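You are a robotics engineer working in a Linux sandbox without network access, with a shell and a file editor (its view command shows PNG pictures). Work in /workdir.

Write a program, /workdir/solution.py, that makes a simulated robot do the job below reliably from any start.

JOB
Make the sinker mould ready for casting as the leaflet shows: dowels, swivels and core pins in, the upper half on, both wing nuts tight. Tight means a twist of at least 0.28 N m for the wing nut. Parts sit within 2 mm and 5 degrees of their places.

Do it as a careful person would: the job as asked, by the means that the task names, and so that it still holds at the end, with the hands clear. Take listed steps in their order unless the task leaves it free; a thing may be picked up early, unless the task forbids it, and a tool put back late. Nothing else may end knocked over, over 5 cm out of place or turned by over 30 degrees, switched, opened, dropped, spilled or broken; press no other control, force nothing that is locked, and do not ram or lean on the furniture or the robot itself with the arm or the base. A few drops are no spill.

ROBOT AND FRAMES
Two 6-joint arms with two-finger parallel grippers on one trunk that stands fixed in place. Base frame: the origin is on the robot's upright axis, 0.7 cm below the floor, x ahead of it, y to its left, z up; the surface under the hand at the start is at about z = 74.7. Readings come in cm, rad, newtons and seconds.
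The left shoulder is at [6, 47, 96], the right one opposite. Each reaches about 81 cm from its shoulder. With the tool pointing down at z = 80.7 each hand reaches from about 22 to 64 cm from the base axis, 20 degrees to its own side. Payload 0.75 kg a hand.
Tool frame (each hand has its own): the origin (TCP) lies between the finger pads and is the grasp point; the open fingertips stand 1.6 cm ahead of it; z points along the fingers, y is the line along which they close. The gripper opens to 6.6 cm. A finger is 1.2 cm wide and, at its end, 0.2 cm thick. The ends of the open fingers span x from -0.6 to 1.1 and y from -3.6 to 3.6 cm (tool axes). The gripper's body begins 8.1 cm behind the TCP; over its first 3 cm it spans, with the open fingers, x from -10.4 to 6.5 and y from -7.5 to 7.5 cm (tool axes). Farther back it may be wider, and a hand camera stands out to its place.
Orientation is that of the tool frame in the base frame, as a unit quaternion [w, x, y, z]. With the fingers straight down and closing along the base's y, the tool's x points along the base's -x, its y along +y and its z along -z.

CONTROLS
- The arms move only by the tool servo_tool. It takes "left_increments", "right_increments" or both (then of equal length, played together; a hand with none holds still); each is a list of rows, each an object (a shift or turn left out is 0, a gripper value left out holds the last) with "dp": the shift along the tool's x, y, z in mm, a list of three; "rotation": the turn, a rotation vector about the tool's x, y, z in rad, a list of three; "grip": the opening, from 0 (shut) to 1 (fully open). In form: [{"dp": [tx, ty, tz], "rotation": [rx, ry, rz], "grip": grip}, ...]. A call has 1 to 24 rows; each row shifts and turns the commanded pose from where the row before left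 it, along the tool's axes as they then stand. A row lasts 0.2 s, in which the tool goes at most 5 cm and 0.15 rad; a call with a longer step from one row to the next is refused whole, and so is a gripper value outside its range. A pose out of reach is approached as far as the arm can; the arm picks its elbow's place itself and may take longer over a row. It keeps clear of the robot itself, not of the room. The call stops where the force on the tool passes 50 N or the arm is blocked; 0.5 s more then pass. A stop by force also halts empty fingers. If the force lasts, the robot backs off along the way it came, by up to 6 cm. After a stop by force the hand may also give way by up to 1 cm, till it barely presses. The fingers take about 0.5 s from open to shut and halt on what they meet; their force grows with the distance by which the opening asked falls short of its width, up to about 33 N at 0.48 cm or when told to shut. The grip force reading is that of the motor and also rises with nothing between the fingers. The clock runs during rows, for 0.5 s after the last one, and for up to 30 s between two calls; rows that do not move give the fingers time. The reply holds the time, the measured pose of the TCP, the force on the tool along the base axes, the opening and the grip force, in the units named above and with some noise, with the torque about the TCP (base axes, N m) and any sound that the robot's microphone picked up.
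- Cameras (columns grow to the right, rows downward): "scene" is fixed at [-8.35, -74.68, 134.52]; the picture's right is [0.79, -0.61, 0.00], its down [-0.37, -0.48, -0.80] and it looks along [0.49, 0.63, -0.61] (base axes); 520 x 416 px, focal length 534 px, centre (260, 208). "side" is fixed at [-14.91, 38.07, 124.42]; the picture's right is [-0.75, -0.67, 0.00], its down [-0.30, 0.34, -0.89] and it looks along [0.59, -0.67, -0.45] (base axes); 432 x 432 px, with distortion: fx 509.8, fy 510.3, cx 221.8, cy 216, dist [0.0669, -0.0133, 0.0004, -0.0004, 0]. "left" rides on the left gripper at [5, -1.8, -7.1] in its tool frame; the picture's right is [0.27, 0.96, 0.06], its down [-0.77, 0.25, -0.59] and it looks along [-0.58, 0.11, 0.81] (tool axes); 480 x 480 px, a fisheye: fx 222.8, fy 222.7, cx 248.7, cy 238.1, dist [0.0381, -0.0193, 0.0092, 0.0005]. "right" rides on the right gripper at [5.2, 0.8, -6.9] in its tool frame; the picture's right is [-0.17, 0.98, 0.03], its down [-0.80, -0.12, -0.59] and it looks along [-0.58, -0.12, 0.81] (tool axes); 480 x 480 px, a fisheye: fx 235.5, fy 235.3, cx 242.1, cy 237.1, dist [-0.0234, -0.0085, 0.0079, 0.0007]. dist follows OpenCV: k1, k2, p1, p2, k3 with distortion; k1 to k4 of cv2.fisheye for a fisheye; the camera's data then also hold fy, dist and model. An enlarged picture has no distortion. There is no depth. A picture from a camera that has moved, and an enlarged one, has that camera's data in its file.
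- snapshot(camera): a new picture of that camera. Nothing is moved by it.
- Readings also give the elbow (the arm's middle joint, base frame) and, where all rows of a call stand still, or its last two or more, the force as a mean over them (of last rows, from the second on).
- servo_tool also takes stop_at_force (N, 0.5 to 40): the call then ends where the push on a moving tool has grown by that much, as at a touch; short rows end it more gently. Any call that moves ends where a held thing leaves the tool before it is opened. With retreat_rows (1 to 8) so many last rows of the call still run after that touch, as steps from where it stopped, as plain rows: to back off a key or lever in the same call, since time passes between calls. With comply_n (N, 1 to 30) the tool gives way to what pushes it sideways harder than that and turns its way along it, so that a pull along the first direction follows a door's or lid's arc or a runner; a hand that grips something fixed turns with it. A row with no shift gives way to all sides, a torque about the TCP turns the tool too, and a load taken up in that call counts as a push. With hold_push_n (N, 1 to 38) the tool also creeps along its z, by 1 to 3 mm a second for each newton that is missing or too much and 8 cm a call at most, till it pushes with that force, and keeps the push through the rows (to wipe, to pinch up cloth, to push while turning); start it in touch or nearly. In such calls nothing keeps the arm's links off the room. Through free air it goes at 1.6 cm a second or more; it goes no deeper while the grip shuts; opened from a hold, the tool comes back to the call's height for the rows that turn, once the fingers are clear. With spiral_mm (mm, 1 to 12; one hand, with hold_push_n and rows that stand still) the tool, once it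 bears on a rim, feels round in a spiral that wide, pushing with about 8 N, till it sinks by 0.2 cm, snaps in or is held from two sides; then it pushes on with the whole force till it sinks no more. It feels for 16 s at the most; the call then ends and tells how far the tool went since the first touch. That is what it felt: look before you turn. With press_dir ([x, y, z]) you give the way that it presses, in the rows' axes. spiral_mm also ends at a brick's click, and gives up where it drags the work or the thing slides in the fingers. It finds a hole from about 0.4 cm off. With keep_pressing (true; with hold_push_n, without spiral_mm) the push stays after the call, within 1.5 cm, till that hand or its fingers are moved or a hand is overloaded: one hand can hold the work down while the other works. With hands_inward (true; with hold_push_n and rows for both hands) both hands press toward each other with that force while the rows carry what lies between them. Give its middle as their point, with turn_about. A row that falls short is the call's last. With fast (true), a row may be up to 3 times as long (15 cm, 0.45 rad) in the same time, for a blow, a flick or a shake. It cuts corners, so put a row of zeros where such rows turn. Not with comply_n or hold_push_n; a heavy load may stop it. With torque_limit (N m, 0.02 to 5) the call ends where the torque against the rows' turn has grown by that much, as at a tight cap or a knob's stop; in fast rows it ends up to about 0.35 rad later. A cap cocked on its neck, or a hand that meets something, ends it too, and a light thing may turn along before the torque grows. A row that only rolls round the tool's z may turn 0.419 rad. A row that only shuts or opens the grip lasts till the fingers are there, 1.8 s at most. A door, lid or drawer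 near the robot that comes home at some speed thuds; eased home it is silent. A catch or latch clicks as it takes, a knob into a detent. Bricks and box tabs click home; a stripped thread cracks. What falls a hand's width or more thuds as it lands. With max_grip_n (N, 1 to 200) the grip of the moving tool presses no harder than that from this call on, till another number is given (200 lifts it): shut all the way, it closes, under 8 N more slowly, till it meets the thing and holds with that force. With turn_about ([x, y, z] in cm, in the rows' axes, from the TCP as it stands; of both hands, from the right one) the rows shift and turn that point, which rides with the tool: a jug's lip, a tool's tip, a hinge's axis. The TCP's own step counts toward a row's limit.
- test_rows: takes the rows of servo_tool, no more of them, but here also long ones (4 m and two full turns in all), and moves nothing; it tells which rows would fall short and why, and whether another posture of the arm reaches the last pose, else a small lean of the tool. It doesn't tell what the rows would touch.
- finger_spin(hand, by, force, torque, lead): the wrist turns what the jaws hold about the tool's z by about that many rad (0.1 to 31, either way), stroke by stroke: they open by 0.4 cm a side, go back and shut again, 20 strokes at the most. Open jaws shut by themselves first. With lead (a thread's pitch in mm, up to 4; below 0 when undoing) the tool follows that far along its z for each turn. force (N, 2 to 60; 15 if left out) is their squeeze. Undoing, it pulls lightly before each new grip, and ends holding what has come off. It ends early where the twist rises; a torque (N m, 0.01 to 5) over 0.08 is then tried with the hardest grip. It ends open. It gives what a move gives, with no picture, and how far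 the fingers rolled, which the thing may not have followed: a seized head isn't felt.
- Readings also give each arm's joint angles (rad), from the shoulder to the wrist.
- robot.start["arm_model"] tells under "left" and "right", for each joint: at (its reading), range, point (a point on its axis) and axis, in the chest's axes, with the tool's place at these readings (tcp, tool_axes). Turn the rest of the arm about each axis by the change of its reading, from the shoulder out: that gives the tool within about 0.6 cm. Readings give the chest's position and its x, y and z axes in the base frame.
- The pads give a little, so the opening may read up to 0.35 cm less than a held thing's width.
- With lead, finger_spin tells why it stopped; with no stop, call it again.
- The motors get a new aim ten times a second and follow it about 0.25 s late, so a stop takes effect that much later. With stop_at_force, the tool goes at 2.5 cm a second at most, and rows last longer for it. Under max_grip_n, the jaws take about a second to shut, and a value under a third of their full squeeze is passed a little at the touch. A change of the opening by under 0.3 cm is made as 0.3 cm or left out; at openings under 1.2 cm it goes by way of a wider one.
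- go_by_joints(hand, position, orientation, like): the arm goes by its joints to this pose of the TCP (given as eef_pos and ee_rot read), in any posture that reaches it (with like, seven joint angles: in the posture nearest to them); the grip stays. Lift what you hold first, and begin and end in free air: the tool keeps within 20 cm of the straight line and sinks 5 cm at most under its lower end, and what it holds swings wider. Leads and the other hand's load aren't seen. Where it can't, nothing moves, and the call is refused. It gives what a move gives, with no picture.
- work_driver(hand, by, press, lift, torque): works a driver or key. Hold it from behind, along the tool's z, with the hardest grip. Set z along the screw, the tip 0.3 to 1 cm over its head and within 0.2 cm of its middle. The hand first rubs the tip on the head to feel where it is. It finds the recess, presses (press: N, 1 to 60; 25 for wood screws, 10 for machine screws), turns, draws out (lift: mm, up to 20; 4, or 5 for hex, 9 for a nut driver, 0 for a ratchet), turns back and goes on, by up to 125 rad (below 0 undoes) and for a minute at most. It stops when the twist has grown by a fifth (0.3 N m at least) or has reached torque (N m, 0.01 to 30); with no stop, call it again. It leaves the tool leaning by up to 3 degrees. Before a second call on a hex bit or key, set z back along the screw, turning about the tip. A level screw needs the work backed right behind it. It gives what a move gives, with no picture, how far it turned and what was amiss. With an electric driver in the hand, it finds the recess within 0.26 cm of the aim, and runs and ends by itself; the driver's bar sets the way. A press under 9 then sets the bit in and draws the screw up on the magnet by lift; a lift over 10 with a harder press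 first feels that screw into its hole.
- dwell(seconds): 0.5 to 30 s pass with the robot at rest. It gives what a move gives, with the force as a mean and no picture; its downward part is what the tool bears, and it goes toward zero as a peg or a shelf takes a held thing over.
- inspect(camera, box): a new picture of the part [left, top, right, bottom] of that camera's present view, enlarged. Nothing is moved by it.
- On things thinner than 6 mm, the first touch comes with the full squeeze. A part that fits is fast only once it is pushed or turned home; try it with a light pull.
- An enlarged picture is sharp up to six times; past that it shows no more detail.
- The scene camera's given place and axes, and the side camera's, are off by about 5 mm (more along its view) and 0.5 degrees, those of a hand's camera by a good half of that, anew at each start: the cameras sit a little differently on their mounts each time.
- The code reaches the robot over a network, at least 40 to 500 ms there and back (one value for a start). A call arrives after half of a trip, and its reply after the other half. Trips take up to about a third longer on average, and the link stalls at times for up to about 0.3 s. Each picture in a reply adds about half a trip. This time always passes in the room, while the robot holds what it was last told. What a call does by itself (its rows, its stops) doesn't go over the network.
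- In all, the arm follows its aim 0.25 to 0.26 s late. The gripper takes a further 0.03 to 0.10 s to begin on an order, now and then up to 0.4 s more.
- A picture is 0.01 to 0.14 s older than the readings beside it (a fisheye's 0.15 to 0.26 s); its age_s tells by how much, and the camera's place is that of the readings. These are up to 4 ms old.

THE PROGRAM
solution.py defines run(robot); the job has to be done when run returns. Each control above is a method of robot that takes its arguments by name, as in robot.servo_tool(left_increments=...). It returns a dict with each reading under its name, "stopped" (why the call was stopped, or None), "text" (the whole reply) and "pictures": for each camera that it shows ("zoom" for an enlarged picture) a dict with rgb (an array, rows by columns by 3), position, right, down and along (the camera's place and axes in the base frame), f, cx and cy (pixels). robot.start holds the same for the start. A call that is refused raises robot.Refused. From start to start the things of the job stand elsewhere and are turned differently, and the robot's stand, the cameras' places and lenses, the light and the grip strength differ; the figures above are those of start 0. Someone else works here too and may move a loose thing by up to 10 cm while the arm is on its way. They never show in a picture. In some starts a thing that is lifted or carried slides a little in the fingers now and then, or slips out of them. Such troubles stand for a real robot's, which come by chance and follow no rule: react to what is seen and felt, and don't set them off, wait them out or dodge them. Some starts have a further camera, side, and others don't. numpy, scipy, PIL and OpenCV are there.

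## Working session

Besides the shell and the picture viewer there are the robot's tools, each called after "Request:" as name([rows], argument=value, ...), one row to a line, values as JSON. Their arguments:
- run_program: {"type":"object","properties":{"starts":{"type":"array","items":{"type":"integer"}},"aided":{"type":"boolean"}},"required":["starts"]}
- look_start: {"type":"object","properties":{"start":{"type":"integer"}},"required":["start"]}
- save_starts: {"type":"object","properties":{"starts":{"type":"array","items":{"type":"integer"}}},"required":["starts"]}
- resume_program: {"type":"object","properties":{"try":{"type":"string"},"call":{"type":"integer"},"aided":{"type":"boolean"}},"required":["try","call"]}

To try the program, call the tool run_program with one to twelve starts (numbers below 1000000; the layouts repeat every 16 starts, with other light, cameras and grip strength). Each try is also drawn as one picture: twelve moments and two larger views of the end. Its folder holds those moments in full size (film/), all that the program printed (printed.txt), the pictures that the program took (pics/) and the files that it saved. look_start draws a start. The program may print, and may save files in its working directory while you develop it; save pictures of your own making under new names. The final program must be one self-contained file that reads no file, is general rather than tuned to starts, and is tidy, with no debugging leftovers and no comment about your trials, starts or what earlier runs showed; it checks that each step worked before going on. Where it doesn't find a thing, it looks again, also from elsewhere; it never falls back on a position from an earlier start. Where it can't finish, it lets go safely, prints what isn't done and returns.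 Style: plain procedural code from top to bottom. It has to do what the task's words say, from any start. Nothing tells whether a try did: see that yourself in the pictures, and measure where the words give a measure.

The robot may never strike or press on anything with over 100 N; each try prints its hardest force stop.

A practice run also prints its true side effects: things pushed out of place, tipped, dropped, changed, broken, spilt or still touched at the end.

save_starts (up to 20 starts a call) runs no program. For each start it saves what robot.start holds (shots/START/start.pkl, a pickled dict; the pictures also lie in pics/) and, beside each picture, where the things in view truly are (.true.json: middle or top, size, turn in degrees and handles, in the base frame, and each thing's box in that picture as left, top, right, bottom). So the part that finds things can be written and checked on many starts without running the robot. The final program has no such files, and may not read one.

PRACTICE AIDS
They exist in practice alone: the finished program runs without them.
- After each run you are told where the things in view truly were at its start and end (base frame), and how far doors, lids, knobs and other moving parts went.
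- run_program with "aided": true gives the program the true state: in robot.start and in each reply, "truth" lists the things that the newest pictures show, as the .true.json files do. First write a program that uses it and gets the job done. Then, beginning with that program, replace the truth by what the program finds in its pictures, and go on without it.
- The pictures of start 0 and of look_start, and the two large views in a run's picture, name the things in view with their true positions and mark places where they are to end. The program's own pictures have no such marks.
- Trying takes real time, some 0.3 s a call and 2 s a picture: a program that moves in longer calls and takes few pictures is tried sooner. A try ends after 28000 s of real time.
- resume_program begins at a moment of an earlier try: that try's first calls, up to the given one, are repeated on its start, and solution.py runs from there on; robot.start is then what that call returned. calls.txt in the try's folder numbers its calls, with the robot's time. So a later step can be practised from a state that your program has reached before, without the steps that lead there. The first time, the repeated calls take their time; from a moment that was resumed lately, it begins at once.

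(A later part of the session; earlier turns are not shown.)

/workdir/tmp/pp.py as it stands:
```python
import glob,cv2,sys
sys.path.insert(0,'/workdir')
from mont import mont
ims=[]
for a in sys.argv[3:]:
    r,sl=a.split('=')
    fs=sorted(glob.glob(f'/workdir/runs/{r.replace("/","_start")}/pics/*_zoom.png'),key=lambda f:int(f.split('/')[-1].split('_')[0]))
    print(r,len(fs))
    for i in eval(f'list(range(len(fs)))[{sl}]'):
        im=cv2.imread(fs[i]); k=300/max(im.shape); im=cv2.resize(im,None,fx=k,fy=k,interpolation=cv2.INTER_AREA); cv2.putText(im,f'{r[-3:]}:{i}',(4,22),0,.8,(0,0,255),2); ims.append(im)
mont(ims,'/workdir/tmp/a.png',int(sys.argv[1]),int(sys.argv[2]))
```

View /workdir/tmp/a.png

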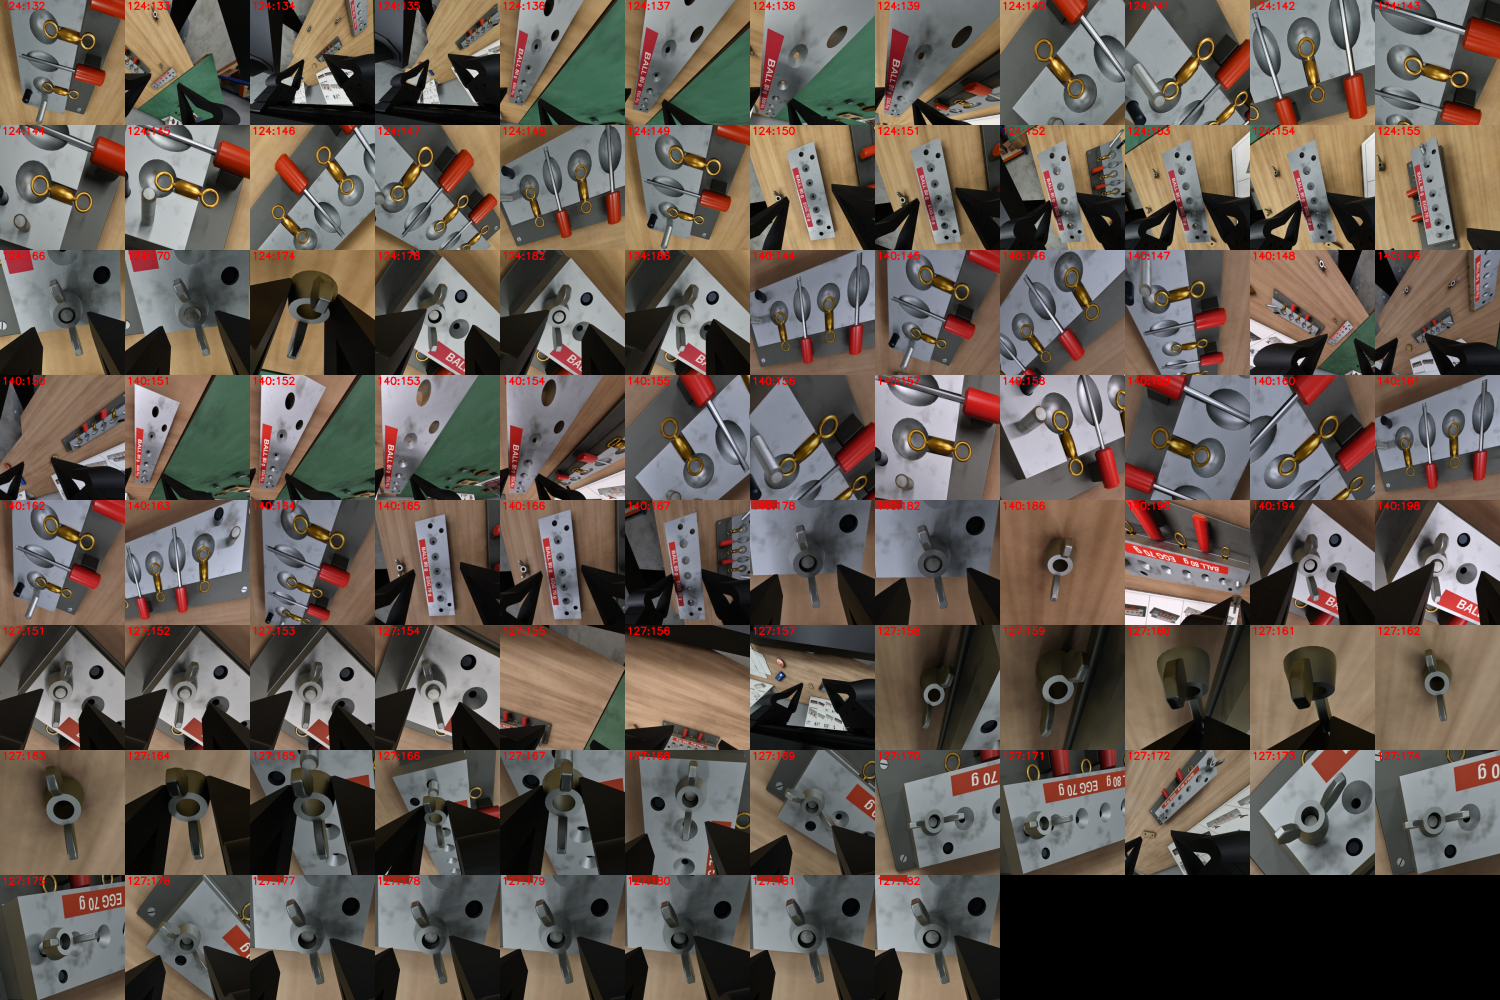

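```bash
cd /workdir && python3 tmp/pp.py 6 240 055/124=155:156 055/124=171:172 055/124=-1: 055/140=170:171 055/140=185:186 055/140=-1: >/dev/null; cmp solution.py runs/055_start143/solution.py && echo same; grep -n "#" solution.py | grep -v "# ------" | cut -c1-150; grep -n -i "start [0-9]\|trial\|debug\|DEV\|pickle\|open(" solution.py; awk 'length>120' solution.py | wc -l; cat src/e_room.py src/f_calib.py | grep -v '#DEV' | grep -A1 '"""' | grep '"""' | cut -c1-130
```

```text
same
15:BENCH, PLATE, STUD_TOP, LID = -2.76, -2.2, 3.13, 1.8    # nominal heights of bench, base plate, studs and upper half
16:CLUTTER = 1.5                                           # how high other things on the bench are taken to be
17:DOWEL_TOP = 1.6                                         # nominal height of a dowel that is home
18:JAW, TIP = 6.6, 1.6                                     # widest opening; the fingertips' place along the tool
19:FIRST_TURN, TIGHT = 1., .55                             # rad that start a wing nut on its thread; N m that it is given
20:RELAY = 1.3                                             # effort of putting a part down and taking it anew
92:STIFFNESS = np.array([45, 280, 250, 130, 130, 10])      # N m per rad
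492:# An outline gives the edges that show from the point `eye`, one row each: point, direction and a sign, which is 1
493:# where the left side is the lighter one, -1 where it is the darker one and 0 where that is open.
729:SIGHT = unit(np.array([-.12, 0, 1]))                    # a line of sight that the fingers leave free, in tool axes
1701:# For each kind: how high over its seat it is brought, how it is put in, and how it is finished and checked.
0
    """How far each point is outside the nearest box."""
    """Points on a finger, in tool axes, at these distances from its tip; it tapers toward the tip."""
    """The robot's own stand, with the distance that it keeps from it, and the leaflet."""
    """How far the open hand stays from all that is on the bench, for each set of joint angles."""
    """Take the empty hand to these joint angles, on an arc that is just high enough."""
    """Joint readings from which the hand camera sees the target, with the slant and the azimuth of each view."""
    """Bring the hand camera to about this distance from the target, by as small a move as may be; if asked, so that
    it looks along the mould."""
    """Take the other arm aside."""
    """Both arms, the nearer one first."""
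    """Pose of the lower half in a picture, searched round the origin; None if it does not show."""
    """Look over the bench until the lower half shows, and make it the working frame."""
    """Take on these errors of the parts' size and of each arm, given in units of how large they tend to be."""
    """Find the errors that best explain all sightings of the lower half."""
    """Look at the lower half from postures that differ as much as they can."""
    """Note where the leaflet leans behind the mould, to keep the hands off it and its pictures out of the search."""
```

View /workdir/tmp/a.png

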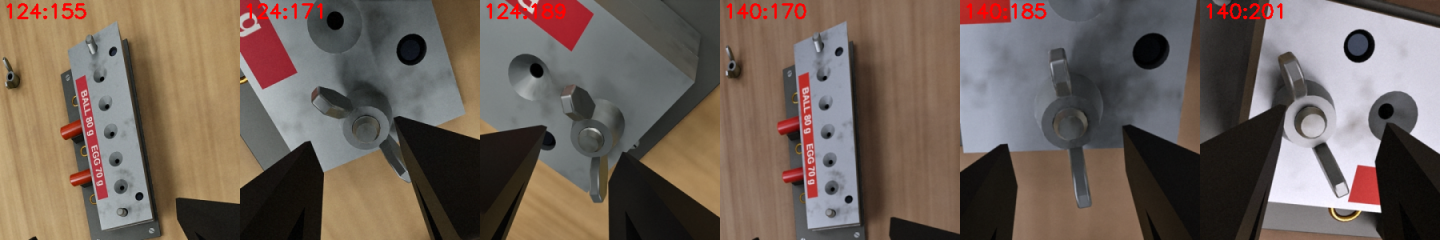

